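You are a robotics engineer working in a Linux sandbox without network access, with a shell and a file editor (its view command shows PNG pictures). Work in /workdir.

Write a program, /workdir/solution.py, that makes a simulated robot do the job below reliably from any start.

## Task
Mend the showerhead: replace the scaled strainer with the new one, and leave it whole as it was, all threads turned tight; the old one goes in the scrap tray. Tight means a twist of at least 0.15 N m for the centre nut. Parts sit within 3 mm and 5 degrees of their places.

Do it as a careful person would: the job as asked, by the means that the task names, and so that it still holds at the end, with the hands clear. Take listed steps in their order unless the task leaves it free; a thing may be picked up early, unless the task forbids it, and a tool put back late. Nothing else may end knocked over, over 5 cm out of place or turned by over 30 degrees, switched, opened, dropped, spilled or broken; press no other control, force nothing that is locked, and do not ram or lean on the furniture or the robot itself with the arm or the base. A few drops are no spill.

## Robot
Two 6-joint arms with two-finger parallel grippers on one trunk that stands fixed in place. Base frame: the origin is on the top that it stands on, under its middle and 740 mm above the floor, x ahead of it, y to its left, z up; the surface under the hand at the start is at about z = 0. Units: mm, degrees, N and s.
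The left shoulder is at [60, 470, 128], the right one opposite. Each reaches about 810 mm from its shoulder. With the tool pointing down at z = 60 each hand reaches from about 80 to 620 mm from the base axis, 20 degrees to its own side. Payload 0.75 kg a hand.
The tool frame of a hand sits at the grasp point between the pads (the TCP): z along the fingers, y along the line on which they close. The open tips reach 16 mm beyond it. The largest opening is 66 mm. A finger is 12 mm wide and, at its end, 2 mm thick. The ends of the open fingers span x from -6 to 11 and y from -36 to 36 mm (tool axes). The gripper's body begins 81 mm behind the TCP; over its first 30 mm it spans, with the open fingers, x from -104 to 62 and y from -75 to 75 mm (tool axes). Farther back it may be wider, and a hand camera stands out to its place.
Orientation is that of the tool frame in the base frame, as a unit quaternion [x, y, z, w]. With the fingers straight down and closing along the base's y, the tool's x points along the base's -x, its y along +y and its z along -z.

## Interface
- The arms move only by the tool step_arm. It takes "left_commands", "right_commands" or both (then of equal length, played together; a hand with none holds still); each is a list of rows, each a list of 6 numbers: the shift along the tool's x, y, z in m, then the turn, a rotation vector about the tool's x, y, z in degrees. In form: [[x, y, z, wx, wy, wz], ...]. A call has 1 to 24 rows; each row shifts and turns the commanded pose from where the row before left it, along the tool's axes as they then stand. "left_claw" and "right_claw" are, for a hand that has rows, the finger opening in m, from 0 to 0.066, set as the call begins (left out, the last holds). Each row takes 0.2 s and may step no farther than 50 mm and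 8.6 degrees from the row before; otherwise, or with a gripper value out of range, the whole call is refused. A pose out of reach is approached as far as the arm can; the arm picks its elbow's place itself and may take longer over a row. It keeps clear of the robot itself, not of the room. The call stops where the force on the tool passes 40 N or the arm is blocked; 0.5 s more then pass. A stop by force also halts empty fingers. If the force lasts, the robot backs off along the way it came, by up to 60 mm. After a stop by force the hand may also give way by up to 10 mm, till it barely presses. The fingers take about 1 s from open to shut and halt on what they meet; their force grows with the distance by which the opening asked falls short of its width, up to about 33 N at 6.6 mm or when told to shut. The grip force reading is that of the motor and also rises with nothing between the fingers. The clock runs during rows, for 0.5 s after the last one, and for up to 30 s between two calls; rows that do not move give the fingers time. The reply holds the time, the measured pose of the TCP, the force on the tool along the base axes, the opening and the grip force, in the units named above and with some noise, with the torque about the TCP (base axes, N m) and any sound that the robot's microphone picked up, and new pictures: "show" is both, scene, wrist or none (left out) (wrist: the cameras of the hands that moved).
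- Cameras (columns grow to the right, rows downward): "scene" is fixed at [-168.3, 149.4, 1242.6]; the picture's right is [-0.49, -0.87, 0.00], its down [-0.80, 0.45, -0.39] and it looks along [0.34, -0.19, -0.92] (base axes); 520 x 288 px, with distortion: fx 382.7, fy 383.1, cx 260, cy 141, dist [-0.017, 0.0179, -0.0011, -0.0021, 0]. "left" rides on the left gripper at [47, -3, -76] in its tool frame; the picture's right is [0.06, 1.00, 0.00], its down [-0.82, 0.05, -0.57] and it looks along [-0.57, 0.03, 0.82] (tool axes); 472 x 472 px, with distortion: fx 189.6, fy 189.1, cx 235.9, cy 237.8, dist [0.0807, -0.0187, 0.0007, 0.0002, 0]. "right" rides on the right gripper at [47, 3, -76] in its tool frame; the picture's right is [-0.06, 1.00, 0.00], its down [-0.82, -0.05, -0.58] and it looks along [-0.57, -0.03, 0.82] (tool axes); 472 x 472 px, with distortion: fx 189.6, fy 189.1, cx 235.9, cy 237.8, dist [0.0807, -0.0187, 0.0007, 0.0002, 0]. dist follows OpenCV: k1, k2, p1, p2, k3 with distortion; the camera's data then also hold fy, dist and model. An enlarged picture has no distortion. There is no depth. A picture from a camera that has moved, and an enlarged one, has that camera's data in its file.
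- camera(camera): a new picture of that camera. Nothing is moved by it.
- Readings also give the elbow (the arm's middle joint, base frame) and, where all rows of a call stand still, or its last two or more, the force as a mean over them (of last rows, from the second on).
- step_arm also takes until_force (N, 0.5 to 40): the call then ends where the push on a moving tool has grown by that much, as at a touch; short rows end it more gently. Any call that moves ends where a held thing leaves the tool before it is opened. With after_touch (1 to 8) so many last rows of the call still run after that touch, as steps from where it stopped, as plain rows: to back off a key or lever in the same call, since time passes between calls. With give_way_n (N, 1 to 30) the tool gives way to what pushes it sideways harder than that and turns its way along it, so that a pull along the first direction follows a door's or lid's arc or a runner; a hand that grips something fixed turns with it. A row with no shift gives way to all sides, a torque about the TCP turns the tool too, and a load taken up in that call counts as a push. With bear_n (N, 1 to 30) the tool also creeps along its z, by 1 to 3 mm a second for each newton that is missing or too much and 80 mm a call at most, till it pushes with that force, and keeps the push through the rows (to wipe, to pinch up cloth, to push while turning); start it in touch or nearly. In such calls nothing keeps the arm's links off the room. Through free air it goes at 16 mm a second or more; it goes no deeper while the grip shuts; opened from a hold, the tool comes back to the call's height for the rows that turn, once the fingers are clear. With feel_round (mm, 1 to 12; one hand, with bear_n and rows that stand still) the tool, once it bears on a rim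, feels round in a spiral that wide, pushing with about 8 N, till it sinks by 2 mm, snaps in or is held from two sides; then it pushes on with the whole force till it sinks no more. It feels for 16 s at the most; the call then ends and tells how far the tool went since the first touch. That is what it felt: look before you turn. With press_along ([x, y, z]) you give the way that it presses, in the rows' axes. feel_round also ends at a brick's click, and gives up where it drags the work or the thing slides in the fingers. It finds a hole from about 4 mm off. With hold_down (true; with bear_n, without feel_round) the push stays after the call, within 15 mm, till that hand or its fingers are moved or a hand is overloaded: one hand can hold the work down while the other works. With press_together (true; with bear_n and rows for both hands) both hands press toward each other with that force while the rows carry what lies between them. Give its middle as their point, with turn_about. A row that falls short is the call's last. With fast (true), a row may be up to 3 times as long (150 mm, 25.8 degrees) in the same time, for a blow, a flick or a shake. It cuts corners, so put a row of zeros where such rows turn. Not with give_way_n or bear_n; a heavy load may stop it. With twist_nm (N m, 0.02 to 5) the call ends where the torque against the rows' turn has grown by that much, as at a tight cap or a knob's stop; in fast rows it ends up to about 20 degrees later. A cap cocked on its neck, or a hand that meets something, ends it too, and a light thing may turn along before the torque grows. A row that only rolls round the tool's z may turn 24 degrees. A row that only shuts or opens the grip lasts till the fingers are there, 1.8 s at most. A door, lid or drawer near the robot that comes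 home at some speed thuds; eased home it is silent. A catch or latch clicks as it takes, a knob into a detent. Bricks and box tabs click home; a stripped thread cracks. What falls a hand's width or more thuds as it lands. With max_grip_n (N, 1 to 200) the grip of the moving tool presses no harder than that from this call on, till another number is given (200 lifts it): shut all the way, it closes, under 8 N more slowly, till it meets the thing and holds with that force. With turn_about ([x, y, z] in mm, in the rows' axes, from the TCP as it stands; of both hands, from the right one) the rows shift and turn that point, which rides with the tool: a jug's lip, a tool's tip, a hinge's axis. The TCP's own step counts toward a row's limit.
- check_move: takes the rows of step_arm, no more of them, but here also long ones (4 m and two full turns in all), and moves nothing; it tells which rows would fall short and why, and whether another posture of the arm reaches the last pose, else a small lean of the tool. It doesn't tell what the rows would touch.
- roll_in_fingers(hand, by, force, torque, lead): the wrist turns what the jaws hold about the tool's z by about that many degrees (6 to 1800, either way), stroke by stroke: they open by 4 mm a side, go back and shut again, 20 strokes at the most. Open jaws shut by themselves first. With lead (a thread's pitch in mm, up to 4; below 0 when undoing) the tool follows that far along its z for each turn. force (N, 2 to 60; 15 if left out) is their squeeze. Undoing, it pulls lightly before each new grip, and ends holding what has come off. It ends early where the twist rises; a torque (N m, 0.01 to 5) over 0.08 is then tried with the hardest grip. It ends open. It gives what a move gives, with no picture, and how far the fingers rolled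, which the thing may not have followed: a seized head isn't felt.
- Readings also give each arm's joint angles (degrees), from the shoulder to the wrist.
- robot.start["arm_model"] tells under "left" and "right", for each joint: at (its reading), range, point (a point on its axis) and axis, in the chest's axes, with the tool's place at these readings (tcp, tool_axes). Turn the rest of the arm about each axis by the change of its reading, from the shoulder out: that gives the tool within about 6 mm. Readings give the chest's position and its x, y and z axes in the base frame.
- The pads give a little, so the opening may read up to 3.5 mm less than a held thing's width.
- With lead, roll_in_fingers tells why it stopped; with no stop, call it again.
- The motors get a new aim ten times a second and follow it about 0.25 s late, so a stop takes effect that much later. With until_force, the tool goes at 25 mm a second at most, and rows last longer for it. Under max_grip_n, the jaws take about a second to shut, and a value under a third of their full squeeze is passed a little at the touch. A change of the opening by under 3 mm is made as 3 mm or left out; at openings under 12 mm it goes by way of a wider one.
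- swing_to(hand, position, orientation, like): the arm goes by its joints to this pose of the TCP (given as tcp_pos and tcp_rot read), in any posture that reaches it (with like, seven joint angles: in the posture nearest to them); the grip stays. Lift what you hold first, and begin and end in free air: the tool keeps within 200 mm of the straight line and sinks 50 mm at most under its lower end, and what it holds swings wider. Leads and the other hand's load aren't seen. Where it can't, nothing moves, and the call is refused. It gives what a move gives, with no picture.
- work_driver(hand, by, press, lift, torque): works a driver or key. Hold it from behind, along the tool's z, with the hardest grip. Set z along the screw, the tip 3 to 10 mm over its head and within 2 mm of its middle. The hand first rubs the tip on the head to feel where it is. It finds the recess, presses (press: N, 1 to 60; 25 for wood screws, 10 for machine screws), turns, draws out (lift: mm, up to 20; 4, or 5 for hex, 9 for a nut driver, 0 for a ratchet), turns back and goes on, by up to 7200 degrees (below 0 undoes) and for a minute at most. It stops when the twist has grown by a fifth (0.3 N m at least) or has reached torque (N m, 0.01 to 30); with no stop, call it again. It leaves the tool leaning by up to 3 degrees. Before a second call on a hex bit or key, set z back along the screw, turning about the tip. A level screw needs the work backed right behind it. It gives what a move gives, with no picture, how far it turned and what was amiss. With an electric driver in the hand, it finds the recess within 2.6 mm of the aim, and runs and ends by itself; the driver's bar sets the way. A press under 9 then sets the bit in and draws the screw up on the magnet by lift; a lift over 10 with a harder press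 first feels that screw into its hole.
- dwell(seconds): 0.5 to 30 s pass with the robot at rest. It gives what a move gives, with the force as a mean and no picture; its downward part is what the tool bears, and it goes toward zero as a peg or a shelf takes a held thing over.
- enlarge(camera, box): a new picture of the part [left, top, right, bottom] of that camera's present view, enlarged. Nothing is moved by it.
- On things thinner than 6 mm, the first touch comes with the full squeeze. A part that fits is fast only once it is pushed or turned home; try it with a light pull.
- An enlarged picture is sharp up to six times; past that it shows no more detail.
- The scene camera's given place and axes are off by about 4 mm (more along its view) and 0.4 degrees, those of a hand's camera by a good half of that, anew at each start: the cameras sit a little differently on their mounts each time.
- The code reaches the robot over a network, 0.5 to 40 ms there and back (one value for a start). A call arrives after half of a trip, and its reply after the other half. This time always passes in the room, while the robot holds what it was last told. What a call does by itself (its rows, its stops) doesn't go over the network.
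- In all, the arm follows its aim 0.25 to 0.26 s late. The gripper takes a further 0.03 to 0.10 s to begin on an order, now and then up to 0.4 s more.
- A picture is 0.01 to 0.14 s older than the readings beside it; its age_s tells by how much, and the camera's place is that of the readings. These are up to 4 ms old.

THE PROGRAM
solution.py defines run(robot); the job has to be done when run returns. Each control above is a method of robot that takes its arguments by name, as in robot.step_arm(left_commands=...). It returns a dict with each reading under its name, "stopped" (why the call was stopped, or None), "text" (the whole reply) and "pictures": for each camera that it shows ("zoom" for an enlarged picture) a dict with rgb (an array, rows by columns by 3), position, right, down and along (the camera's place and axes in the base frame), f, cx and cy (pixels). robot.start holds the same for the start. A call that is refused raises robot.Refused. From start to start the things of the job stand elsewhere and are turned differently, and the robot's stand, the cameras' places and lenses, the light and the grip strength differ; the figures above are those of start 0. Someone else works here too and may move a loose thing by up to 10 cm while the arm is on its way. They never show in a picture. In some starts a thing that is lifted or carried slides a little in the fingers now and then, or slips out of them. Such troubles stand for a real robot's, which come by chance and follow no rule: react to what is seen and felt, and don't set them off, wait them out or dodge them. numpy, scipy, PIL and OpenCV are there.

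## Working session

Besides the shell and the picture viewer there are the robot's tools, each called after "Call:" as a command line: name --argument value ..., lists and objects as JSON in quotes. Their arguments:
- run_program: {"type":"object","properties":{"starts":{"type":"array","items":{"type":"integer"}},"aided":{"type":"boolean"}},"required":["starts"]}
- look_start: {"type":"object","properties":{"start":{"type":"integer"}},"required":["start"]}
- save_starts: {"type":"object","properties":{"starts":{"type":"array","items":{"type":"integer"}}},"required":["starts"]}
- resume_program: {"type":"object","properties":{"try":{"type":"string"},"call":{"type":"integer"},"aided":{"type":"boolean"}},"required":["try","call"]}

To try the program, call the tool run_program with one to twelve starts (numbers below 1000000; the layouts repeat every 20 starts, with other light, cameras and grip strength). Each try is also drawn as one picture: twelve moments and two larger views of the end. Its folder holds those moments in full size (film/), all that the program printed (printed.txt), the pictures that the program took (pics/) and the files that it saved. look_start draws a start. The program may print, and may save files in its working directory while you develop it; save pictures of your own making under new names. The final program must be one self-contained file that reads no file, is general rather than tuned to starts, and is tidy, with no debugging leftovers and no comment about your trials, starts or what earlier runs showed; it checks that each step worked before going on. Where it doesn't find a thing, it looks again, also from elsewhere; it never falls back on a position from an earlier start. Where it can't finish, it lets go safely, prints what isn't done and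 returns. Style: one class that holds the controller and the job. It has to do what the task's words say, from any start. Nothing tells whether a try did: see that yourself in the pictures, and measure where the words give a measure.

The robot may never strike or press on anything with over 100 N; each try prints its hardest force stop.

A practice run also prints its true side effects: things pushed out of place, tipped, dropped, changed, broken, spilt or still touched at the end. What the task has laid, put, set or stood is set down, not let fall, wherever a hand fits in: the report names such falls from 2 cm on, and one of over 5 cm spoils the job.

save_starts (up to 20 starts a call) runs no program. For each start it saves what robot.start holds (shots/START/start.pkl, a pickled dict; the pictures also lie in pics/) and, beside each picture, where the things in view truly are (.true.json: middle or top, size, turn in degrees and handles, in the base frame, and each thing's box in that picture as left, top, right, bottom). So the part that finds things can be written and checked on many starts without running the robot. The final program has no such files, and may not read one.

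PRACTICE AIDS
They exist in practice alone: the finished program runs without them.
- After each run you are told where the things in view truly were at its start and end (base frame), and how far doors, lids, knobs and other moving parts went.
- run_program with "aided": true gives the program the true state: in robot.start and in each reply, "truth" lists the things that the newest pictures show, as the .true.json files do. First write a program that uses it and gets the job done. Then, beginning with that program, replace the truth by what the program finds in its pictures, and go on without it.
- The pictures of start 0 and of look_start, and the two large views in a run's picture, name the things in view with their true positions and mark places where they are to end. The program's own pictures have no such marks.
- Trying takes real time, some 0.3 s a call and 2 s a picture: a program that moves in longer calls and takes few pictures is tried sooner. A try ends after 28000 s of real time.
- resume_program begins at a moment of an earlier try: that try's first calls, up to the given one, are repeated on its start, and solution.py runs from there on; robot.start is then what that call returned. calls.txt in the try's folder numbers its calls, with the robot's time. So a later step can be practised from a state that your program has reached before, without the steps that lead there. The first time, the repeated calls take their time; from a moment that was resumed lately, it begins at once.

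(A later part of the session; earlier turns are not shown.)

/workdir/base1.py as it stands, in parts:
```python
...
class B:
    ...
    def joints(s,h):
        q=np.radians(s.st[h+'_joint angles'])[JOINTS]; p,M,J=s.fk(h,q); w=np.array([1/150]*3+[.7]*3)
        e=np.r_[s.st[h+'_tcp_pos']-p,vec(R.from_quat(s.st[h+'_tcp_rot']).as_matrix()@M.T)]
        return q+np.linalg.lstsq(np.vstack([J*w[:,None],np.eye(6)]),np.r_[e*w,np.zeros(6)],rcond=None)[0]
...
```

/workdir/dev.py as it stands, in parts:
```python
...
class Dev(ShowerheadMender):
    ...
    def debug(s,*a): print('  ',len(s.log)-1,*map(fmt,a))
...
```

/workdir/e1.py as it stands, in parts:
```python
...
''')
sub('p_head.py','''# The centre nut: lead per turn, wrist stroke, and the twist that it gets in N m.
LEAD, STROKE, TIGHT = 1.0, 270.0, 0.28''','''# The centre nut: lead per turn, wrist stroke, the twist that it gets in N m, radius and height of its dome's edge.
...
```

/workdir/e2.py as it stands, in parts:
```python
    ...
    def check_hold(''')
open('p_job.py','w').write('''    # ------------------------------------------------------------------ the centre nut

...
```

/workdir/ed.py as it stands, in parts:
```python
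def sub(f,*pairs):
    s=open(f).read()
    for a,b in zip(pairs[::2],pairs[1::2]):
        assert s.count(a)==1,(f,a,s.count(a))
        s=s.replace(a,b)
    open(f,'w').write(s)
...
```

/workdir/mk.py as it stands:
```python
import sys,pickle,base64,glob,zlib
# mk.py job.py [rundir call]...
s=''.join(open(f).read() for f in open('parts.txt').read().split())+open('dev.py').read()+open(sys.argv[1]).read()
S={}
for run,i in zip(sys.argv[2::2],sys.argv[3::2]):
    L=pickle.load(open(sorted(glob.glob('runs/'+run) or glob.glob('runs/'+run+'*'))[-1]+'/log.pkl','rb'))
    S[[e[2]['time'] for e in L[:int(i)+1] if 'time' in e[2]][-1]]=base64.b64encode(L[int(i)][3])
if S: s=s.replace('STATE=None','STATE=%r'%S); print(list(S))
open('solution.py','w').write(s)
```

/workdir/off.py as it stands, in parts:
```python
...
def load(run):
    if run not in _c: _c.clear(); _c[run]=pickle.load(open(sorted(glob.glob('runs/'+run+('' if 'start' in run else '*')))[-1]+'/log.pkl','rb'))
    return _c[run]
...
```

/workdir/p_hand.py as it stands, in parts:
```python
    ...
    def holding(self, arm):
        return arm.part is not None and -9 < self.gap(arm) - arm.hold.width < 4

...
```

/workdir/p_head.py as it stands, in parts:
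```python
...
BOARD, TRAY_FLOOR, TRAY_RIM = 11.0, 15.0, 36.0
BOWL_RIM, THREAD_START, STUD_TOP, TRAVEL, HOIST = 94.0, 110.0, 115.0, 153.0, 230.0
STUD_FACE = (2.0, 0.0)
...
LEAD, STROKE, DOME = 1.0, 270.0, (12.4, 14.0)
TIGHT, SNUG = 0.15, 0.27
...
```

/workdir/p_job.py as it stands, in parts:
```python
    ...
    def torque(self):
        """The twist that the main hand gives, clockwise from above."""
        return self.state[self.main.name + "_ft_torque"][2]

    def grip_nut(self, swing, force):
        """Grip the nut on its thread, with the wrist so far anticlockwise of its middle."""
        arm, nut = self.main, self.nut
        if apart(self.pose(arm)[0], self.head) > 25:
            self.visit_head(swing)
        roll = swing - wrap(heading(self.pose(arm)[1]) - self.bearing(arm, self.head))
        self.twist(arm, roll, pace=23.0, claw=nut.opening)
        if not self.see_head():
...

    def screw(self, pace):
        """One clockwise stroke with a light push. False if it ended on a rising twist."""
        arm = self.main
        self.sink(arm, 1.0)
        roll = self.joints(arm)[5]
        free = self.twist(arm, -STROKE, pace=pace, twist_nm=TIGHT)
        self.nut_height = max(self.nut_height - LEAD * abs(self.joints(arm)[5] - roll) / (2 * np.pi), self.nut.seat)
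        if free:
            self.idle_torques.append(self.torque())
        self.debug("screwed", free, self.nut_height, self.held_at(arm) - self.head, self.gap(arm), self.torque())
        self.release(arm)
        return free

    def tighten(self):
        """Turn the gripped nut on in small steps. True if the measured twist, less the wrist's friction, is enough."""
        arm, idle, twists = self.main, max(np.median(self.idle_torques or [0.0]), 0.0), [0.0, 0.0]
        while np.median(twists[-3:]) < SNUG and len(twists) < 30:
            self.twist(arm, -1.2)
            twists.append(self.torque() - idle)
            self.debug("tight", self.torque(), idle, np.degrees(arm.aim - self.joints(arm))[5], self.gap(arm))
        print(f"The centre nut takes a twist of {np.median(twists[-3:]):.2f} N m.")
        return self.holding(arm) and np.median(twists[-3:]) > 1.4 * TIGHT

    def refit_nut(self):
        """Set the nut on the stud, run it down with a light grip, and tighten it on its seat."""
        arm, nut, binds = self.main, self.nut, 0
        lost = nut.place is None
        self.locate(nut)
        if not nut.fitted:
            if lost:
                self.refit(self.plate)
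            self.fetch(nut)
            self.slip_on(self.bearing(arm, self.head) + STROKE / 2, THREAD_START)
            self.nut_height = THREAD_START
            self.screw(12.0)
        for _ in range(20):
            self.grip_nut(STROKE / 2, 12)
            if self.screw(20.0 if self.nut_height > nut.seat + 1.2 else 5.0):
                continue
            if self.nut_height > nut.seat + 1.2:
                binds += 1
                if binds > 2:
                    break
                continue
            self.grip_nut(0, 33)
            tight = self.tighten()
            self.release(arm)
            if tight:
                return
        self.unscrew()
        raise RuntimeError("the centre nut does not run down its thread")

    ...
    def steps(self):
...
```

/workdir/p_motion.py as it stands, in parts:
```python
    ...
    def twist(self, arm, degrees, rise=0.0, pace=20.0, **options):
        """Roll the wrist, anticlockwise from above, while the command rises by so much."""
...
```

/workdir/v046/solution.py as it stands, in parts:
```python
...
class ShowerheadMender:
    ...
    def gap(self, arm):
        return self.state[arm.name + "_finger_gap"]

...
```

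```bash
cd /workdir && cat > sc.py <<'E'
import pickle,glob,sys,numpy as np
for d in sorted(sum([glob.glob('runs/%s*'%a) for a in sys.argv[1:]],[])):
    try: L=pickle.load(open(d+'/log.pkl','rb'))
    except Exception: continue
    print(d); prev=None; out=[]
    for i,(n,k,r,_) in enumerate(L):
        if n=='step_arm' and 'twist_nm' in k:
            h='left' if 'left_commands' in k else 'right'
            rows=np.array(k[h+'_commands'])
            out.append('%d: %3.0f/%3.0f T %.2f>%.2f g %.1f>%.1f f%.0f %s'%(i,abs(r[h+'_joint angles'][6]-prev[h+'_joint angles'][6]),abs(rows[:,5].sum()),prev[h+'_ft_torque'][2],r[h+'_ft_torque'][2],prev[h+'_finger_gap'],r[h+'_finger_gap'],r[h+'_finger_force'],'STOP' if r['stopped'] else ''))
        if 'left_tcp_pos' in r: prev=r
    print('   free:',' '.join(o.split('T ')[1].split(' f')[0].replace(' g ','|') for o in out if '/270' in o))
    for o in out:
        if '/270' not in o or 'STOP' in o: print('  ',o)
E
python3 sc.py 042 045
```

```text
runs/042_start48
   free: -0.06>0.04|25.4>25.2 -0.04>0.05|25.8>25.8 -0.01>0.05|25.8>25.2 0.03>0.08|25.8>25.8 -0.05>0.09|25.2>25.0 0.01>0.07|24.6>24.6 -0.07>0.06|25.8>24.6
   544: 112/113 T 0.00>0.03 g 24.8>25.0 f10 
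   545: 118/118 T 0.03>0.07 g 25.0>24.6 f10 
   546:  39/ 39 T 0.07>0.12 g 24.6>24.8 f10 
   558:  16/113 T 0.00>-0.12 g 25.8>26.0 f10 STOP
runs/042_start49
   free: -0.02>0.02|24.5>24.3 0.02>0.06|25.1>25.1 0.01>0.05|24.7>24.5 0.01>0.05|24.5>24.5 0.04>0.03|24.5>24.5 -0.01>0.02|24.9>24.7 0.03>0.04|25.1>25.1
   619: 113/113 T -0.01>0.06 g 24.5>24.5 f11 
   620: 117/118 T 0.06>0.09 g 24.5>24.5 f12 
   621:  39/ 39 T 0.09>0.23 g 24.5>24.5 f12 
   636:   4/113 T -0.02>-0.31 g 25.1>25.1 f10 STOP
runs/042_start50
   free: -0.03>0.01|25.1>24.8 -0.03>0.03|25.1>25.1 0.04>0.06|25.1>25.1 0.01>-0.01|25.1>24.8 0.01>0.04|25.1>25.1 -0.02>0.08|25.1>25.1 0.01>0.06|25.1>25.1
   563: 112/113 T 0.01>0.05 g 24.8>24.8 f10 
   564: 118/118 T 0.05>0.04 g 24.8>24.8 f9 
   565:  39/ 39 T 0.04>0.16 g 24.8>24.8 f10 
   579:   5/113 T 0.01>-0.15 g 25.1>25.1 f10 STOP
runs/042_start51
   free: 0.03>0.09|24.7>24.7 -0.06>0.08|25.9>25.9 -0.06>0.04|25.7>25.0 0.01>0.03|25.2>24.7 0.01>0.02|24.8>24.7 0.02>0.08|25.9>25.7 -0.03>0.03|25.7>25.7
   618: 112/113 T -0.01>0.02 g 25.0>25.0 f10 
   619: 118/118 T 0.02>0.04 g 25.0>25.0 f10 
   620:  39/ 39 T 0.04>0.15 g 25.0>25.0 f10 
   631:   9/113 T -0.03>-0.09 g 25.0>25.2 f10 STOP
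runs/042_start52
   free: 0.01>0.08|24.8>24.8 -0.04>0.06|24.5>24.5 0.00>0.08|25.1>24.8 -0.02>0.10|24.8>24.5 0.03>0.08|24.8>24.8 0.02>0.03|24.8>24.5 -0.04>0.08|24.5>24.5
   541: 112/113 T 0.03>0.04 g 25.1>25.1 f10 
   542: 118/118 T 0.04>0.09 g 25.1>24.8 f10 
   543:  39/ 39 T 0.09>0.20 g 24.8>24.8 f10 
   555:   8/113 T 0.03>-0.08 g 24.5>24.8 f10 STOP
runs/042_start53
   free: -0.02>0.01|24.8>24.6 -0.05>-0.02|24.8>24.6 0.03>0.01|25.0>24.8 -0.02>-0.02|24.8>24.6 -0.02>0.07|24.8>24.6 -0.05>0.02|25.2>25.0 -0.01>0.08|24.8>24.8
   516: 112/113 T 0.02>0.03 g 24.6>24.6 f11 
   517: 118/118 T 0.03>0.11 g 24.6>24.6 f11 
   518:  38/ 39 T 0.11>0.25 g 24.6>24.6 f11 
   529:  78/113 T 0.01>0.02 g 24.6>18.8 f10 STOP
runs/042_start54
   free: 0.00>0.07|25.0>25.0 -0.05>0.06|24.7>24.7 -0.04>0.05|25.2>25.0 0.01>0.06|25.0>24.7 -0.03>0.08|25.2>25.0 -0.02>0.04|25.9>25.0 -0.02>0.04|25.0>24.7
   519: 112/113 T -0.01>0.05 g 24.7>24.7 f10 
   520: 118/118 T 0.05>0.04 g 24.7>24.7 f10 
   521:  39/ 39 T 0.04>0.21 g 24.7>24.7 f10 
   532:   7/113 T 0.00>-0.07 g 24.7>25.0 f11 STOP
runs/042_start55
   free: 0.06>0.04|24.7>24.4 0.00>0.04|25.2>25.2 -0.01>0.05|26.0>25.2 0.02>0.04|26.0>25.7 0.01>0.04|25.0>24.7 0.05>0.01|24.7>24.7 0.03>0.03|25.0>25.0
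   542: 113/113 T 0.03>0.05 g 24.7>24.7 f10 
   543: 118/118 T 0.05>0.05 g 24.7>24.7 f10 
   544:  39/ 39 T 0.05>0.11 g 24.7>24.7 f10 
   559:  12/113 T 0.07>-0.07 g 25.0>25.2 f10 STOP
runs/042_start56
   free: 0.01>0.01|24.9>24.7 0.02>0.04|25.1>25.1 -0.01>0.02|25.1>24.9 0.05>0.04|25.1>25.1 0.02>0.01|24.7>24.7 0.01>0.05|25.1>24.9 0.00>0.00|24.5>24.5
   544: 112/113 T 0.04>0.10 g 25.3>24.9 f12 
   545: 118/118 T 0.10>0.10 g 24.9>24.9 f12 
   546:  39/ 39 T 0.10>0.20 g 24.9>24.9 f12 
   558:   9/113 T 0.01>-0.05 g 25.1>24.9 f12 STOP
runs/042_start57
   free: 0.03>0.02|24.6>24.6 -0.04>0.04|24.9>24.9 0.00>0.02|24.9>24.9 0.00>0.05|24.6>24.6 -0.02>0.03|24.9>24.9 0.00>0.04|24.9>24.6 -0.04>0.02|24.9>24.6
   549: 113/113 T 0.02>0.03 g 24.9>24.9 f11 
   550: 118/118 T 0.03>0.01 g 24.9>24.9 f10 
   551:  39/ 39 T 0.01>0.24 g 24.9>24.9 f10 
   562:  11/113 T 0.07>-0.01 g 24.6>24.9 f11 STOP
runs/045_start58
   free: 0.04>0.07|24.6>24.6 -0.04>0.06|25.7>25.0 -0.01>0.01|25.7>25.0 0.05>0.04|25.0>25.0 0.02>0.02|25.7>25.0 0.05>0.05|25.0>24.6 -0.02>0.01|25.0>24.6
   603: 113/113 T 0.03>0.04 g 25.0>24.6 f10 
   604: 118/118 T 0.04>0.02 g 24.6>24.6 f10 
   605:  39/ 39 T 0.02>0.20 g 24.6>24.6 f10 
   616:  12/113 T -0.01>-0.04 g 25.7>25.7 f10 STOP
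runs/045_start59
   free: 0.03>0.03|24.6>24.6 0.01>0.00|24.6>24.9 -0.01>0.03|24.6>24.6 0.06>0.04|24.6>24.6 0.00>0.02|24.6>24.6 0.00>0.06|24.6>24.6 0.02>0.05|24.9>24.6
   599: 113/113 T 0.03>0.04 g 25.1>25.1 f10 
   600: 118/118 T 0.04>0.06 g 25.1>25.1 f10 
   601:  39/ 39 T 0.06>0.18 g 25.1>24.9 f10 
   612:   8/113 T -0.03>-0.03 g 24.9>25.1 f10 STOP
runs/045_start60
   free: 0.05>0.01|25.7>24.7 0.01>0.03|25.0>24.7 0.02>0.05|25.0>24.7 0.01>0.06|24.7>24.7 0.00>0.05|25.0>24.7 0.02>0.00|24.7>24.7 0.06>0.03|25.0>24.7
   546: 113/113 T 0.05>0.05 g 24.7>24.7 f12 
   547: 118/118 T 0.05>0.10 g 24.7>24.7 f12 
   548:  39/ 39 T 0.10>0.28 g 24.7>25.5 f14 
   559:  42/113 T 0.05>-0.01 g 25.7>24.7 f12 STOP
runs/045_start61
   free: -0.02>0.05|25.0>24.6 -0.04>0.02|25.7>25.0 -0.04>0.06|25.7>25.0 -0.03>0.04|25.7>25.7 -0.04>0.02|25.7>25.7 -0.01>0.06|25.7>26.1 -0.01>0.07|25.7>25.4
   591: 113/113 T 0.01>0.04 g 25.4>25.0 f10 
   592: 118/118 T 0.04>0.05 g 25.0>24.6 f11 
   593:  39/ 39 T 0.05>0.18 g 24.6>24.6 f11 
   614:   6/113 T -0.05>-0.14 g 25.0>25.0 f11 STOP
runs/045_start62
   free: 0.00>0.07|24.8>24.6 -0.04>0.05|24.8>24.8 -0.02>0.00|24.8>24.6 0.00>0.04|24.8>24.8 -0.01>0.02|24.8>24.6 0.02>0.05|24.8>24.6 0.04>0.04|24.8>24.6
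   595: 113/113 T -0.01>0.07 g 24.6>24.6 f13 
   596: 118/118 T 0.07>-0.01 g 24.6>24.6 f12 
   597:  39/ 39 T -0.01>0.20 g 24.6>24.6 f12 
   608:   7/113 T 0.00>-0.12 g 25.1>24.8 f12 STOP
runs/045_start63
   free: 0.00>-0.03|24.8>24.8 0.01>0.08|25.8>25.2 0.05>0.04|24.8>24.6 0.01>0.03|24.8>24.8 0.05>0.05|24.6>24.6 0.05>0.00|24.8>24.6 -0.01>0.08|24.8>24.8
   536: 113/113 T -0.01>0.12 g 24.8>24.6 f10 
   537: 118/118 T 0.12>0.05 g 24.6>24.6 f10 
   538:  39/ 39 T 0.05>0.13 g 24.6>24.6 f11 
   549:  14/113 T 0.03>-0.07 g 24.8>25.4 f12 STOP
runs/045_start64
   free: 0.01>0.05|24.8>24.4 0.07>0.07|25.1>25.1 0.07>0.01|25.7>25.1 0.06>0.02|25.7>25.1 -0.01>0.07|25.7>25.7 0.04>0.08|25.1>24.8 0.04>0.00|25.1>24.8
   535: 113/113 T 0.03>0.05 g 25.1>25.1 f10 
   536: 118/118 T 0.05>0.07 g 25.1>24.8 f10 
   537:  39/ 39 T 0.07>0.17 g 24.8>24.8 f9 
   548:  81/113 T 0.06>-0.04 g 25.7>17.2 f9 STOP
runs/045_start65
   free: -0.05>0.02|25.8>24.8 -0.04>0.01|24.8>24.5 0.01>0.05|24.8>24.5 0.00>0.03|24.8>24.5 0.01>0.07|25.2>24.8 0.01>0.03|24.8>24.5 0.00>0.04|25.2>24.8
   513: 113/113 T 0.01>0.02 g 25.8>24.8 f11 
   514: 118/118 T 0.02>0.06 g 24.8>24.8 f11 
   515:  39/ 39 T 0.06>0.08 g 24.8>24.8 f11 
   526:  68/113 T 0.02>-0.09 g 24.8>23.1 f11 STOP
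runs/045_start66
   free: 0.04>0.00|24.7>24.5 0.04>0.06|24.7>24.7 0.05>0.06|25.0>25.0 -0.05>-0.01|25.2>25.0 -0.02>0.03|25.0>24.7 0.02>0.05|25.0>25.0 0.00>0.01|25.0>24.7
   560: 113/113 T -0.01>-0.01 g 24.7>24.7 f13 
   561: 117/118 T -0.01>0.05 g 24.7>24.7 f13 
   562:  39/ 39 T 0.05>0.17 g 24.7>24.7 f13 
   573:   9/113 T 0.02>-0.29 g 25.2>25.2 f12 STOP
runs/045_start67
   free: 0.00>0.03|24.6>24.6 -0.05>0.00|25.1>25.1 -0.02>0.02|25.8>24.8 -0.01>0.03|24.6>24.6 0.02>0.03|24.6>24.5 0.02>0.03|24.6>24.6 -0.05>0.02|24.6>24.6
   607: 112/113 T -0.05>0.09 g 25.8>25.8 f10 
   608: 117/118 T 0.09>0.02 g 25.8>24.6 f10 
   609:  39/ 39 T 0.02>0.14 g 24.6>24.6 f10 
   620:   9/113 T -0.03>0.00 g 24.8>25.1 f11 STOP
```

```bash
cd /workdir && for d in runs/042* runs/045*; do echo "$d $(grep unscrewed $d/out.txt | awk '{printf "%s ", $NF}') | $(grep ' tight ' $d/out.txt | awk '{printf "%s/%s ", $3,$NF}' | sed 's/0 / /g')"; done; cat tru.py; grep -h unscrewed runs/045_start64/out.txt
```

```text
runs/042_start48 24.80 24.60 25.60 24.60 24.60 25.60 25.80 25.20 25.40  | 0.21/25.4 0.24/25.2 0.18/25.2 0.16/25.2 0.27/25.2 0.26/25.2 0.23/25.2 0.29/25.2 0.30/25.2 0.30/25.2 0.35/25.2 
runs/042_start49 24.30 24.50 24.70 24.70 24.70 24.50 24.50 24.90 24.50 24.70  | 0.02/24.7 0.08/24.5 0.17/24.5 0.22/24.5 0.29/24.5 0.28/24.5 0.33/24.5 
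runs/042_start50 24.40 24.80 25.10 24.80 24.80 24.80 24.80 24.80 24.40  | 0.05/24.4 0.06/24.8 0.24/24.4 0.25/24.4 0.27/24.4 0.33/24.4 0.33/24.4 0.37/24.4 
runs/042_start51 24.70 24.50 24.70 24.70 24.70 24.70 25.00 24.80 24.50  | 0.26/25.4 0.29/25.4 0.26/25.4 0.31/25.4 0.30/25.4 0.37/25.4 
runs/042_start52 24.20 24.50 24.50 24.50 24.50 24.80 24.50 24.80 24.50  | 0.02/24.5 0.09/24.5 0.11/24.5 0.17/24.5 0.25/24.5 0.29/24.5 0.28/24.5 0.32/24.2 0.37/24.2 
runs/042_start53 24.40 24.40 24.40 24.60 24.40 24.40 24.40 24.40 24.20  | -0.04/24.6 0.00/24.4 0.20/24.4 0.28/24.4 0.30/24.4 
runs/042_start54 25.90 26.40 26.40 26.40 25.90 24.50 25.00 24.70 24.50  | 0.20/24.5 0.27/24.5 0.29/24.5 0.27/24.5 0.32/24.5 0.27/24.5 0.35/24.5 
runs/042_start55 24.20 25.00 25.00 24.70 24.70 25.00 25.00 25.70 24.70  | 0.11/24.7 0.13/24.4 0.20/24.4 0.25/24.4 0.30/24.4 0.28/24.4 0.32/24.4 0.35/24.4 
runs/042_start56 24.50 24.50 24.90 25.10 24.90 24.70 24.90 24.70 24.70 24.70 24.90  | 0.24/25.1 -0.01/24.9 0.26/25.1 0.33/25.1 
runs/042_start57 25.80 26.40 26.40 26.40 26.40 26.40 26.40 26.40 25.80  | 0.02/24.6 0.12/24.6 0.08/24.3 0.14/24.3 0.18/24.3 0.21/24.3 0.29/24.3 0.33/24.3 
runs/045_start58 24.60 24.60 24.60 24.60 24.60 24.60 24.60 24.60 24.60  | 0.17/24.2 0.25/24.2 0.25/24.2 0.25/24.2 0.31/24.2 0.28/24.2 0.31/24.2 0.36/24.2 0.34/24.6 
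runs/045_start59 24.20 24.60 24.60 24.40 24.90 24.60 24.60 24.60 24.20  | 0.21/24.4 0.19/24.4 0.27/24.4 0.25/24.4 0.28/24.4 0.25/24.2 0.30/24.2 0.33/24.4 0.33/24.4 
runs/045_start60 24.40 25.00 24.40 24.40 24.70 24.70 24.40 24.70 24.40 24.20  | 0.24/24.7 0.39/24.7 0.36/24.7 
runs/045_start61 24.60 24.60 24.60 25.00 24.60 25.00 25.00 25.70 24.60  | 0.22/24.6 0.28/24.6 0.28/24.6 0.28/24.6 0.29/24.6 0.33/24.6 0.35/24.6 
runs/045_start62 24.40 24.60 24.60 24.80 24.50 24.80 24.80 25.80 25.30  | 0.24/25.3 0.33/25.3 0.31/25.3 0.33/25.3 
runs/045_start63 24.40 24.40 24.80 24.60 24.80 24.60 24.60 24.60 24.40  | 0.04/24.6 0.14/24.4 0.24/24.4 0.28/24.4 0.28/24.4 0.31/24.4 0.37/24.4 0.34/24.4 
runs/045_start64 25.40 24.40 25.10 24.80 24.80 25.70 24.80 24.80 25.40  | 0.03/24.8 0.05/24.4 0.14/24.4 0.04/24.8 0.30/24.8 0.32/24.8 0.32/24.8 0.32/24.8 0.31/24.8 0.34/24.8 0.36/24.8 
runs/045_start65 24.50 24.50 24.50 24.50 24.80 24.50 24.50 24.80 24.50  | 0.19/25.8 0.18/25.8 0.13/25.8 0.13/25.8 0.11/25.8 0.06/25.5 0.09/25.5 0.04/25.5 0.06/25.2 0.01/25.2 -0.02/25.2 0.02/24.8 0.01/24.5 0.07/24.5 0.19/24.5 0.21/24.5 0.26/24.5 0.31/24.5 0.30/24.5 0.32/24.5 
runs/045_start66 24.70 24.70 24.70 24.70 24.70 24.70 24.70 25.00 24.70  | 0.03/24.7 0.11/24.7 0.10/24.7 0.09/25.0 0.16/24.7 0.21/25.0 0.31/25.0 0.34/25.0 
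runs/045_start67 24.60 24.80 24.50 24.50 24.50 24.50 24.50 24.60 24.40  | 0.08/24.4 0.17/24.4 0.21/24.4 0.27/24.4 0.26/24.4 0.30/24.4 0.30/24.4 
from off import *
import sys
# tru.py run name [from to]: true track of a thing
L=load(sys.argv[1]); last={}
lo,hi=(int(sys.argv[3]),int(sys.argv[4])) if len(sys.argv)>3 else (0,9999)
for i,(n,k,r,_) in enumerate(L):
    for t in r.get('truth') or []:
        if 'centre' in t and any(x in t['name'] for x in sys.argv[2].split(',')):
            c=np.r_[t['centre'],t['yaw']/3,t['tilt']/2]
            if lo<=i<=hi and (t['name'] not in last or norm(c-last[t["name"]])>float(sys.argv[5] if len(sys.argv)>5 else 1.2)): print(i,r.get('time'),t['name'],t['centre'],t['yaw'],t['tilt'],t['foot_top_z']); last[t['name']]=c
   106 unscrewed 104.00 [  0.06   0.11 104.17] 25.40
   118 unscrewed 104.75 [  0.03   0.05 103.57] 24.40
   132 unscrewed 105.50 [ -0.36   0.43 105.26] 25.10
   144 unscrewed 106.25 [ -0.14  -0.02 105.51] 24.80
   157 unscrewed 107.00 [  0.13   0.05 106.84] 24.80
   169 unscrewed 107.75 [  0.05   0.6  108.04] 25.70
   182 unscrewed 108.50 [  0.36   0.07 108.76] 24.80
   194 unscrewed 109.25 [  0.61   0.1  108.82] 24.80
   205 unscrewed 110.00 [  0.53   0.34 110.17] 25.40
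```

```bash
cd /workdir && cat > hm.py <<'E'
import pickle,glob,sys,numpy as np
for d in sorted(sum([glob.glob('runs/%s*'%a) for a in sys.argv[1:]],[])):
    try: L=pickle.load(open(d+'/log.pkl','rb'))
    except Exception: continue
    last=None; o=[]; first=None
    for i,(n,k,r,_) in enumerate(L):
        for t in r.get('truth') or []:
            if t['name']=='showerhead':
                v=np.r_[t['centre'],t['yaw'],t['tilt']]
                if first is None: first=v
                if last is None or abs(v-last).max()>1.5: o.append('%d:%s'%(i,(v-first).astype(int))); last=v
    print(d,len(L),' '.join(o[1:]))
E
python3 hm.py 029 038 042 045
```

```text
runs/029_start30 534 
runs/029_start31 966 
runs/029_start32 829 
runs/029_start33 542 
runs/029_start34 810 
runs/029_start35 628 
runs/029_start36 701 
runs/029_start37 713 
runs/038_start40 770 
runs/038_start41 755 
runs/038_start42 414 
runs/038_start43 805 
runs/038_start44 332 
runs/038_start45 715 
runs/038_start46 533 
runs/038_start47 672 
runs/042_start48 593 
runs/042_start49 667 
runs/042_start50 608 
runs/042_start51 663 
runs/042_start52 587 
runs/042_start53 555 529:[ 3  0  1 -2  1]
runs/042_start54 562 
runs/042_start55 588 
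runs/042_start56 587 
runs/042_start57 594 
runs/045_start58 648 
runs/045_start59 644 
runs/045_start60 583 
runs/045_start61 646 
runs/045_start62 640 
runs/045_start63 578 
runs/045_start64 580 548:[0 4 2 0 3] 550:[0 1 0 0 0]
runs/045_start65 569 
runs/045_start66 604 
runs/045_start67 653 
```

```bash
cd /workdir && cat ed.py && python3 - <<'E'
from ed import *
sub('p_job.py','''        return self.state[self.main.name + "_ft_torque"][2]
''','''        return self.state[self.main.name + "_ft_torque"][2]

    def nut_torque(self):
        """The twist on the nut: that of the hand, less the friction of its wrist."""
        return self.torque() - max(np.median(self.idle_torques or [0.0]), 0.0)

    def nut_in_pads(self):
        return self.gap(self.main) > self.nut.width - 2
''','''        free = self.twist(arm, -STROKE, pace=pace, twist_nm=TIGHT)
        self.nut_height = max(self.nut_height - LEAD * abs(self.joints(arm)[5] - roll) / (2 * np.pi), self.nut.seat)
        if free:
            self.idle_torques.append(self.torque())
''','''        if self.nut_height > NEARLY_HOME:
            free = self.twist(arm, -STROKE, pace=pace, twist_nm=TIGHT) and self.nut_in_pads()
            if free:
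                self.idle_torques.append(self.torque())
        else:
            # Short steps: a light grip that slides on round a seated nut would work it out of the pads.
            free = all(self.twist(arm, -15, pace=6.0, twist_nm=TIGHT) and self.nut_in_pads()
                       and self.nut_torque() < TIGHT / 2 for _ in range(int(STROKE / 15)))
        self.nut_height = max(self.nut_height - LEAD * abs(self.joints(arm)[5] - roll) / (2 * np.pi), self.nut.seat)
''','''    def screw(self, pace):''','''    def screw(self, pace=20.0):''',
'''        """Turn the gripped nut on in small steps. True if the measured twist, less the wrist's friction, is enough."""
        arm, idle, twists = self.main, max(np.median(self.idle_torques or [0.0]), 0.0), [0.0, 0.0]
        while np.median(twists[-3:]) < SNUG and len(twists) < 30:
            self.twist(arm, -1.2)
            twists.append(self.torque() - idle)
            self.debug("tight", self.torque(), idle, np''','''        """Turn the gripped nut on in small steps. True if the measured twist is enough."""
        arm, twists = self.main, [0.0, 0.0]
        while np.median(twists[-3:]) < SNUG and len(twists) < 30 and self.nut_in_pads():
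            self.twist(arm, -1.2)
            twists.append(self.nut_torque())
            self.debug("tight", self.torque(), self.nut_torque(), np''',
'''        return self.holding(arm) and np.median''','''        return self.nut_in_pads() and np.median''',
'''            self.screw(12.0)''','''            self.screw(pace=12.0)''',
'''            if self.screw(20.0 if self.nut_height > nut.seat + 1.2 else 5.0):
                continue
            if self.nut_height > nut.seat + 1.2:''','''            if self.screw():
                continue
            if self.nut_height > NEARLY_HOME:''')
sub('p_head.py','''BOWL_RIM, THREAD_START, STUD_TOP, TRAVEL, HOIST = 94.0, 110.0, 115.0, 153.0, 230.0''','''BOWL_RIM, NEARLY_HOME, THREAD_START, STUD_TOP, TRAVEL, HOIST = 94.0, 105.2, 110.0, 115.0, 153.0, 230.0''')
E
sed -n 1,115p p_job.py; cat jall.py; python3 mk.py jall.py
```

```text
def sub(f,*pairs):
    s=open(f).read()
    for a,b in zip(pairs[::2],pairs[1::2]):
        assert s.count(a)==1,(f,a,s.count(a))
        s=s.replace(a,b)
    open(f,'w').write(s)
import re
def put(f,*texts):
    """replace methods by name (or append)"""
    s=open(f).read()
    for t in texts:
        t=t.strip('\n')+'\n'; name=re.search(r'def (\w+)\(',t).group(1)
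        m=re.search(r'(    @staticmethod\n)?    def %s\(.*?\n(?=\n    [@d#]|\n*\Z)'%name,s,re.S)
        s=s[:m.start()]+t+s[m.end():] if m else s.rstrip('\n')+'\n\n'+t+'\n'
    open(f,'w').write(s)
    # ------------------------------------------------------------------ the centre nut

    def torque(self):
        """The twist that the main hand gives, clockwise from above."""
        return self.state[self.main.name + "_ft_torque"][2]

    def nut_torque(self):
        """The twist on the nut: that of the hand, less the friction of its wrist."""
        return self.torque() - max(np.median(self.idle_torques or [0.0]), 0.0)

    def nut_in_pads(self):
        return self.gap(self.main) > self.nut.width - 2

    def grip_nut(self, swing, force):
        """Grip the nut on its thread, with the wrist so far anticlockwise of its middle."""
        arm, nut = self.main, self.nut
        if apart(self.pose(arm)[0], self.head) > 25:
            self.visit_head(swing)
        roll = swing - wrap(heading(self.pose(arm)[1]) - self.bearing(arm, self.head))
        self.twist(arm, roll, pace=23.0, claw=nut.opening)
        if not self.see_head():
            self.visit_head(swing)
        if not self.on_stud(nut):
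            raise RuntimeError("the centre nut is not on the stud")
        self.nut_height = np.clip(self.nut_height, nut.place[2] - 1, nut.place[2] + 1)
        nut.place[2] = self.nut_height
        self.settle(arm, nut.place, pointing_down(self.bearing(arm, self.head) + swing), self.grasp(nut).offset, 0.9)
        self.grip(arm, nut, force)

    def unscrew(self):
        """Undo the nut stroke by stroke, with a light push that steadies the showerhead, till a light pull lifts it."""
        arm, pull = self.main, 4.0
        for _ in range(24):
            self.grip_nut(-STROKE / 2, 14 if self.nut.seat + 0.5 < self.nut_height < THREAD_START - 0.7 else 30)
            nearly_off = self.nut_height > THREAD_START - 0.7
            if not nearly_off:
                self.sink(arm, 1.0)
            if not (self.twist(arm, 20, pace=4.0) and self.twist(arm, STROKE - 20, rise=2.0 * nearly_off)):
                raise RuntimeError(self.state["stopped"])
            self.debug("unscrewed", self.nut_height, self.held_at(arm) - self.head, self.gap(arm))
            if nearly_off:
                if self.held_at(arm)[2] < THREAD_START + 2:
                    self.sink(arm, -pull)
                self.debug("pull", self.held_at(arm) - self.head)
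                if self.held_at(arm)[2] > THREAD_START + 2:
                    self.draw_up(pointing_down(heading(self.pose(arm)[1])))
                    return
                pull = min(pull + 0.5, 6.0)
            self.nut_height = min(self.nut_height + LEAD * STROKE / 360, THREAD_START)
            self.release(arm)
        raise RuntimeError("the centre nut does not come off")

    def screw(self, pace=20.0):
        """One clockwise stroke with a light push. False if it ended on a rising twist."""
        arm = self.main
        self.sink(arm, 1.0)
        roll = self.joints(arm)[5]
        if self.nut_height > NEARLY_HOME:
            free = self.twist(arm, -STROKE, pace=pace, twist_nm=TIGHT) and self.nut_in_pads()
            if free:
                self.idle_torques.append(self.torque())
        else:
            # Short steps: a light grip that slides on round a seated nut would work it out of the pads.
            free = all(self.twist(arm, -15, pace=6.0, twist_nm=TIGHT) and self.nut_in_pads()
                       and self.nut_torque() < TIGHT / 2 for _ in range(int(STROKE / 15)))
        self.nut_height = max(self.nut_height - LEAD * abs(self.joints(arm)[5] - roll) / (2 * np.pi), self.nut.seat)
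        self.debug("screwed", free, self.nut_height, self.held_at(arm) - self.head, self.gap(arm), self.torque())
        self.release(arm)
        return free

    def tighten(self):
        """Turn the gripped nut on in small steps. True if the measured twist is enough."""
        arm, twists = self.main, [0.0, 0.0]
        while np.median(twists[-3:]) < SNUG and len(twists) < 30 and self.nut_in_pads():
            self.twist(arm, -1.2)
            twists.append(self.nut_torque())
            self.debug("tight", self.torque(), self.nut_torque(), np.degrees(arm.aim - self.joints(arm))[5], self.gap(arm))
        print(f"The centre nut takes a twist of {np.median(twists[-3:]):.2f} N m.")
        return self.nut_in_pads() and np.median(twists[-3:]) > 1.4 * TIGHT

    def refit_nut(self):
        """Set the nut on the stud, run it down with a light grip, and tighten it on its seat."""
        arm, nut, binds = self.main, self.nut, 0
        lost = nut.place is None
        self.locate(nut)
        if not nut.fitted:
            if lost:
                self.refit(self.plate)
            self.fetch(nut)
            self.slip_on(self.bearing(arm, self.head) + STROKE / 2, THREAD_START)
            self.nut_height = THREAD_START
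            self.screw(pace=12.0)
        for _ in range(20):
            self.grip_nut(STROKE / 2, 12)
            if self.screw():
                continue
            if self.nut_height > NEARLY_HOME:
                binds += 1
                if binds > 2:
                    break
                continue
            self.grip_nut(0, 33)
            tight = self.tighten()
            self.release(arm)
            if tight:
                return
        self.unscrew()
        raise RuntimeError("the centre nut does not run down its thread")

    # ------------------------------------------------------------------ the job

    def take_stock(self):
        """Make sure of the tray, the new strainer and room for the parts before anything is taken apart."""
        self.find_tray()
        self.free_spot(self.new, [self.left])
def job(b): b.mend()
```

```bash
cd /workdir && cat > us.py <<'E'
import pickle,glob,sys,numpy as np
for d in sorted(sum([glob.glob('runs/%s*'%a) for a in sys.argv[1:]],[])):
    try: L=pickle.load(open(d+'/log.pkl','rb'))
    except Exception: continue
    out=[]
    idx=[int(l.split()[0]) for l in open(d+'/out.txt') if ' unscrewed ' in l]
    for i in idx:
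        n,k,r,_=L[i-1]; h='left' if 'left_commands' in k else 'right'
        out.append('%.2f/%.2f'%(r[h+'_ft_torque'][2],L[i][2][h+'_ft_torque'][2]))
        if i==idx[0]: out.append('(f%.0f g%.1f)'%(r[h+'_finger_force'],r[h+'_finger_gap']))
    yaws=[]
    for i in idx:
        for j in range(i,0,-1):
            y=[t['yaw'] for t in L[j][2].get('truth') or [] if t['name']=='centre nut']
            if y: yaws.append(y[0]); break
    print(d[5:],' '.join(out).replace('0.','.'),(np.diff([-90]+yaws)%360).astype(int))
E
python3 us.py 042 045
```

```text
042_start48 -.10/-.06 (f32 g25.4) -.10/-.07 -.04/.00 -.07/-.04 -.11/-.04 .00/-.02 -.06/-.06 -.01/-.03 -.06/.03 [273 277 269 270 272 268 265 269 271]
042_start49 -.09/-.09 (f26 g24.5) -.04/-.01 -.07/-.07 -.04/-.10 -.08/-.06 -.06/.00 -.05/-.03 -.05/-.04 -.06/-.02 -.07/-.04 [269 269 270 269 270 270 270 269 270 270]
042_start50 -.12/.00 (f32 g24.8) -.03/-.03 -.04/-.06 -.04/-.06 -.06/-.07 -.07/-.07 -.05/-.04 -.06/-.07 -.03/-.01 [274 273 269 272 269 270 270 270 269]
042_start51 -.12/-.08 (f32 g24.7) -.06/-.03 .00/-.02 -.05/-.05 -.05/-.04 -.04/-.02 -.04/-.09 -.07/-.03 -.04/.05 [271 275 269 271 270 270 269 269 270]
042_start52 -.11/-.05 (f33 g24.5) -.01/-.02 -.07/-.03 -.05/-.06 -.05/-.01 -.05/.00 -.04/-.02 -.09/.03 -.03/.00 [274 272 270 271 269 270 270 270 269]
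042_start53 -.09/-.08 (f30 g25.6) -.06/-.10 -.10/-.04 -.04/-.07 -.06/-.10 -.12/-.08 -.10/-.06 -.06/-.07 -.10/.01 [277 273 270 270 270 271 270 270 270]
042_start54 -.09/-.07 (f33 g25.9) -.08/-.05 -.05/-.07 -.06/.00 -.09/-.02 -.05/-.03 -.04/-.10 -.10/-.04 -.04/.01 [270 269 268 265 264 257 269 270 269]
042_start55 -.15/-.01 (f33 g24.2) -.06/-.04 -.07/-.05 -.03/-.04 -.08/-.05 -.07/-.05 -.09/-.06 -.02/-.02 -.04/-.02 [257 267 269 271 272 269 270 266 270]
042_start56 -.21/-.06 (f23 g24.5) -.08/-.07 -.06/-.04 -.01/-.02 -.08/-.03 -.03/-.06 -.08/-.01 -.07/-.04 -.04/.00 -.04/-.02 -.03/.00 [256 269 269 269 269 271 269 271 270 270 270]
042_start57 -.09/-.03 (f29 g25.8) -.07/-.06 -.05/-.05 -.12/-.09 -.03/-.09 -.07/-.04 -.05/-.03 -.02/-.06 .00/.01 [270 269 270 270 269 269 268 267 270]
045_start58 -.07/-.09 (f33 g24.6) -.05/-.07 -.06/-.07 -.04/-.08 -.06/-.06 -.06/-.09 -.09/-.06 -.10/-.01 -.06/-.02 [270 271 270 270 270 270 271 269 270]
045_start59 -.18/-.03 (f33 g24.2) -.08/-.05 -.05/-.05 -.07/-.04 -.10/-.06 -.09/-.02 -.05/-.05 -.08/-.05 .01/-.04 [257 268 270 271 269 270 270 270 270]
045_start60 -.13/-.04 (f30 g24.4) -.10/-.07 -.06/-.03 -.07/-.09 -.09/-.06 -.07/-.03 -.06/-.07 -.01/-.06 -.03/.00 -.04/-.01 [268 268 270 270 270 270 270 270 269 273]
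045_start61 -.10/-.04 (f28 g25.0) -.04/-.07 -.08/-.05 -.05/-.02 -.04/-.08 -.06/-.06 -.07/-.04 -.05/-.04 -.05/-.03 [272 273 270 269 271 269 271 265 274]
045_start62 -.10/-.02 (f24 g24.4) -.08/-.05 -.04/-.03 -.05/-.04 -.12/-.09 -.10/-.04 -.09/-.06 -.11/-.07 -.03/-.03 [268 269 269 269 271 270 270 269 268]
045_start63 -.18/-.09 (f33 g24.4) -.09/-.06 -.07/-.03 -.11/-.02 -.08/-.01 -.12/-.08 -.05/-.08 -.10/-.02 .00/-.08 [263 269 268 271 269 270 270 270 270]
045_start64 -.13/-.02 (f33 g25.4) -.01/-.05 -.02/.01 -.07/-.02 -.08/-.06 -.05/.00 -.04/-.06 -.07/.00 -.09/.02 [263 263 269 270 270 268 271 270 269]
045_start65 -.18/-.04 (f30 g24.5) -.10/-.02 -.13/-.05 -.11/-.01 -.10/-.09 -.06/-.02 -.08/-.07 -.10/-.03 -.04/-.01 [259 269 270 270 269 271 270 269 269]
045_start66 -.12/-.08 (f26 g24.7) -.06/-.06 -.11/-.07 -.10/-.04 -.11/-.07 -.07/-.04 -.08/-.05 -.07/-.05 .00/-.02 [269 268 269 269 270 270 270 269 270]
045_start67 -.12/.01 (f33 g24.8) -.06/-.02 -.06/-.06 -.07/-.06 -.02/-.09 -.07/-.05 -.08/-.01 .03/-.04 -.04/.03 [272 274 272 270 270 270 270 270 269]
```

Call:
run_program --starts '[105,53,64,65,110,111,112,113]' --aided true

```text
start 105: the program ran to its end; ended at 1094 s after 734 calls; force stops 0; side effects: none; picture: runs/049_start105/film.png
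truly, at the start (base frame, mm): new strainer middle [346.0, 156.0, 18.0], turned -145.0 degrees; spray plate middle [315.0, -90.0, 97.0], turned -90.0 degrees; centre nut middle [315.0, -90.0, 112.0], turned -90.0 degrees; scrap tray top [395.0, -290.0, 15.0], turned -90.0 degrees; showerhead middle [315.0, -90.0, 63.0], turned -90.0 degrees; scrap tray middle [395.0, -290.0, 24.0], turned -90.0 degrees; showerhead work board middle [325.0, -90.0, 6.0], turned -90.0 degrees; showerhead leaflet middle [597.0, -85.0, 133.0], turned -91.0 degrees
truly, at the end (base frame, mm): water spreader middle [314.0, -91.0, 83.0], turned -91.0 degrees; spray plate middle [315.0, -90.0, 97.0], turned -91.0 degrees; centre nut middle [314.0, -91.0, 112.0], turned 157.0 degrees; scaled strainer middle [393.0, -291.0, 22.0], turned -117.0 degrees; scrap tray top [395.0, -290.0, 15.0], turned -90.0 degrees; scrap tray middle [395.0, -290.0, 24.0], turned -90.0 degrees; showerhead middle [314.0, -91.0, 63.0], turned -90.0 degrees; showerhead work board middle [325.0, -90.0, 6.0], turned -90.0 degrees
420 refit slip_on travel rise glide follow : stopped in row 7 (right hand): the held thing left the tool; the commanded pose is now the measured one
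520 refit_nut slip_on settle glide follow : stopped in row 5 (right hand): the held thing left the tool; the commanded pose is now the measured one
The showerhead is mended.

start 53: the program ran to its end; ended at 883 s after 580 calls; force stops 0; side effects: none; picture: runs/049_start53/film.png
truly, at the start (base frame, mm): new strainer middle [440.0, 136.0, 18.0], turned -94.0 degrees; spray plate middle [315.0, 110.0, 97.0], turned -90.0 degrees; centre nut middle [315.0, 110.0, 112.0], turned -90.0 degrees; scrap tray top [395.0, -90.0, 15.0], turned -90.0 degrees; showerhead middle [315.0, 110.0, 63.0], turned -90.0 degrees; scrap tray middle [395.0, -90.0, 24.0], turned -90.0 degrees; showerhead work board middle [325.0, 110.0, 6.0], turned -90.0 degrees; showerhead leaflet middle [594.0, 113.0, 133.0], turned -89.0 degrees
truly, at the end (base frame, mm): new strainer middle [316.0, 109.0, 70.0], turned -18.0 degrees; water spreader middle [316.0, 109.0, 83.0], turned -90.0 degrees; spray plate middle [316.0, 110.0, 97.0], turned -85.0 degrees; centre nut middle [315.0, 110.0, 112.0], turned -174.0 degrees; scaled strainer middle [394.0, -90.0, 22.0], turned -98.0 degrees; scrap tray top [395.0, -90.0, 15.0], turned -90.0 degrees; showerhead middle [315.0, 110.0, 63.0], turned -90.0 degrees; showerhead work board middle [325.0, 110.0, 6.0], turned -90.0 degrees; scrap tray middle [395.0, -90.0, 24.0], turned -90.0 degrees
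The showerhead is mended.

start 64: the program ran to its end; ended at 878 s after 600 calls; force stops 0; side effects: none; picture: runs/049_start64/film.png
truly, at the start (base frame, mm): new strainer middle [485.0, -4.0, 18.0], turned -71.0 degrees; spray plate middle [365.0, -40.0, 97.0], turned -90.0 degrees; centre nut middle [365.0, -40.0, 112.0], turned -90.0 degrees; scrap tray top [445.0, -240.0, 15.0], turned -90.0 degrees; scrap tray middle [445.0, -240.0, 24.0], turned -90.0 degrees; showerhead middle [365.0, -40.0, 63.0], turned -90.0 degrees; showerhead work board middle [375.0, -40.0, 6.0], turned -90.0 degrees; showerhead leaflet middle [647.0, -69.0, 133.0], turned -89.0 degrees
truly, at the end (base frame, mm): new strainer middle [365.0, -40.0, 70.0], turned -159.0 degrees; spray plate middle [365.0, -40.0, 97.0], turned -91.0 degrees; centre nut middle [365.0, -40.0, 112.0], turned 158.0 degrees; scaled strainer middle [441.0, -240.0, 22.0], turned -144.0 degrees; scrap tray top [445.0, -240.0, 15.0], turned -90.0 degrees; scrap tray middle [445.0, -240.0, 24.0], turned -90.0 degrees
394 refit fetch take confirm : the spray plate is not where it was
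The showerhead is mended.

start 65: the program ran to its end; ended at 914 s after 637 calls; force stops 0; side effects: none; picture: runs/049_start65/film.png
truly, at the start (base frame, mm): new strainer middle [346.0, 156.0, 18.0], turned -145.0 degrees; spray plate middle [315.0, -90.0, 97.0], turned -90.0 degrees; centre nut middle [315.0, -90.0, 112.0], turned -90.0 degrees; scrap tray top [395.0, -290.0, 15.0], turned -90.0 degrees; showerhead middle [315.0, -90.0, 63.0], turned -90.0 degrees; showerhead work board middle [325.0, -90.0, 6.0], turned -90.0 degrees; scrap tray middle [395.0, -290.0, 24.0], turned -90.0 degrees; showerhead leaflet middle [597.0, -85.0, 133.0], turned -91.0 degrees
truly, at the end (base frame, mm): new strainer middle [314.0, -90.0, 70.0], turned -111.0 degrees; spray plate middle [315.0, -91.0, 97.0], turned -91.0 degrees; centre nut middle [315.0, -90.0, 112.0], turned -31.0 degrees; scaled strainer middle [394.0, -290.0, 22.0], turned -118.0 degrees; scrap tray top [395.0, -290.0, 15.0], turned -90.0 degrees; scrap tray middle [395.0, -290.0, 24.0], turned -90.0 degrees; showerhead middle [315.0, -90.0, 63.0], turned -90.0 degrees; showerhead work board middle [325.0, -90.0, 6.0], turned -90.0 degrees
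The showerhead is mended.

start 110: the program ran to its end; ended at 863 s after 584 calls; force stops 0; side effects: none; picture: runs/049_start110/film.png
truly, at the start (base frame, mm): new strainer middle [413.0, 215.0, 18.0], turned 99.0 degrees; spray plate middle [315.0, 60.0, 97.0], turned -90.0 degrees; centre nut middle [315.0, 60.0, 112.0], turned -90.0 degrees; scrap tray top [395.0, -140.0, 15.0], turned -90.0 degrees; showerhead middle [315.0, 60.0, 63.0], turned -90.0 degrees; scrap tray middle [395.0, -140.0, 24.0], turned -90.0 degrees; showerhead work board middle [325.0, 60.0, 6.0], turned -90.0 degrees; showerhead leaflet middle [587.0, 42.0, 133.0], turned -90.0 degrees
truly, at the end (base frame, mm): new strainer middle [315.0, 59.0, 70.0], turned 91.0 degrees; water spreader middle [315.0, 60.0, 83.0], turned -89.0 degrees; spray plate middle [315.0, 59.0, 97.0], turned -92.0 degrees; centre nut middle [315.0, 60.0, 112.0], turned 178.0 degrees; scaled strainer middle [392.0, -143.0, 22.0], turned 25.0 degrees; scrap tray top [395.0, -140.0, 15.0], turned -90.0 degrees; scrap tray middle [395.0, -140.0, 24.0], turned -90.0 degrees; showerhead middle [315.0, 60.0, 63.0], turned -90.0 degrees
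The showerhead is mended.

start 111: the program ran to its end; ended at 899 s after 596 calls; force stops 0; side effects: none; picture: runs/049_start111/film.png
truly, at the start (base frame, mm): new strainer middle [422.0, 123.0, 18.0], turned 82.0 degrees; spray plate middle [315.0, 10.0, 97.0], turned -90.0 degrees; centre nut middle [315.0, 10.0, 112.0], turned -90.0 degrees; scrap tray top [395.0, -190.0, 15.0], turned -90.0 degrees; showerhead middle [315.0, 10.0, 63.0], turned -90.0 degrees; showerhead work board middle [325.0, 10.0, 6.0], turned -90.0 degrees; scrap tray middle [395.0, -190.0, 24.0], turned -90.0 degrees; showerhead leaflet middle [598.0, -29.0, 133.0], turned -89.0 degrees
truly, at the end (base frame, mm): new strainer middle [315.0, 10.0, 70.0], turned 80.0 degrees; water spreader middle [314.0, 10.0, 83.0], turned -90.0 degrees; spray plate middle [315.0, 10.0, 97.0], turned -92.0 degrees; centre nut middle [315.0, 11.0, 112.0], turned 178.0 degrees; scaled strainer middle [393.0, -189.0, 22.0], turned 47.0 degrees; scrap tray top [395.0, -190.0, 15.0], turned -90.0 degrees; scrap tray middle [395.0, -190.0, 24.0], turned -90.0 degrees
The showerhead is mended.

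start 112: the program ran to its end; ended at 867 s after 577 calls; force stops 0; side effects: none; picture: runs/049_start112/film.png
truly, at the start (base frame, mm): new strainer middle [255.0, 116.0, 18.0], turned 151.0 degrees; spray plate middle [315.0, 10.0, 97.0], turned -90.0 degrees; centre nut middle [315.0, 10.0, 112.0], turned -90.0 degrees; scrap tray top [395.0, -190.0, 15.0], turned -90.0 degrees; showerhead middle [315.0, 10.0, 63.0], turned -90.0 degrees; scrap tray middle [395.0, -190.0, 24.0], turned -90.0 degrees; showerhead work board middle [325.0, 10.0, 6.0], turned -90.0 degrees; showerhead leaflet middle [591.0, 88.0, 133.0], turned -89.0 degrees
truly, at the end (base frame, mm): new strainer middle [315.0, 11.0, 70.0], turned -179.0 degrees; water spreader middle [315.0, 10.0, 83.0], turned -88.0 degrees; spray plate middle [314.0, 10.0, 97.0], turned -89.0 degrees; centre nut middle [315.0, 10.0, 112.0], turned 178.0 degrees; scaled strainer middle [392.0, -190.0, 22.0], turned 46.0 degrees; scrap tray top [395.0, -190.0, 15.0], turned -90.0 degrees; scrap tray middle [395.0, -190.0, 24.0], turned -90.0 degrees
The showerhead is mended.

start 113: the program ran to its end; ended at 934 s after 622 calls; force stops 0; side effects: none; picture: runs/049_start113/film.png
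truly, at the start (base frame, mm): new strainer middle [440.0, 136.0, 18.0], turned -94.0 degrees; spray plate middle [315.0, 110.0, 97.0], turned -90.0 degrees; centre nut middle [315.0, 110.0, 112.0], turned -90.0 degrees; scrap tray top [395.0, -90.0, 15.0], turned -90.0 degrees; showerhead middle [315.0, 110.0, 63.0], turned -90.0 degrees; scrap tray middle [395.0, -90.0, 24.0], turned -90.0 degrees; showerhead work board middle [325.0, 110.0, 6.0], turned -90.0 degrees; showerhead leaflet middle [594.0, 113.0, 133.0], turned -89.0 degrees
truly, at the end (base frame, mm): new strainer middle [314.0, 110.0, 70.0], turned -25.0 degrees; water spreader middle [314.0, 110.0, 83.0], turned -96.0 degrees; spray plate middle [314.0, 110.0, 97.0], turned -96.0 degrees; centre nut middle [314.0, 110.0, 112.0], turned 88.0 degrees; scaled strainer middle [393.0, -91.0, 22.0], turned -147.0 degrees; scrap tray top [395.0, -90.0, 15.0], turned -90.0 degrees; showerhead middle [314.0, 110.0, 63.0], turned -96.0 degrees; showerhead work board middle [325.0, 110.0, 6.0], turned -90.0 degrees; scrap tray middle [395.0, -90.0, 24.0], turned -90.0 degrees
The showerhead is mended.
```

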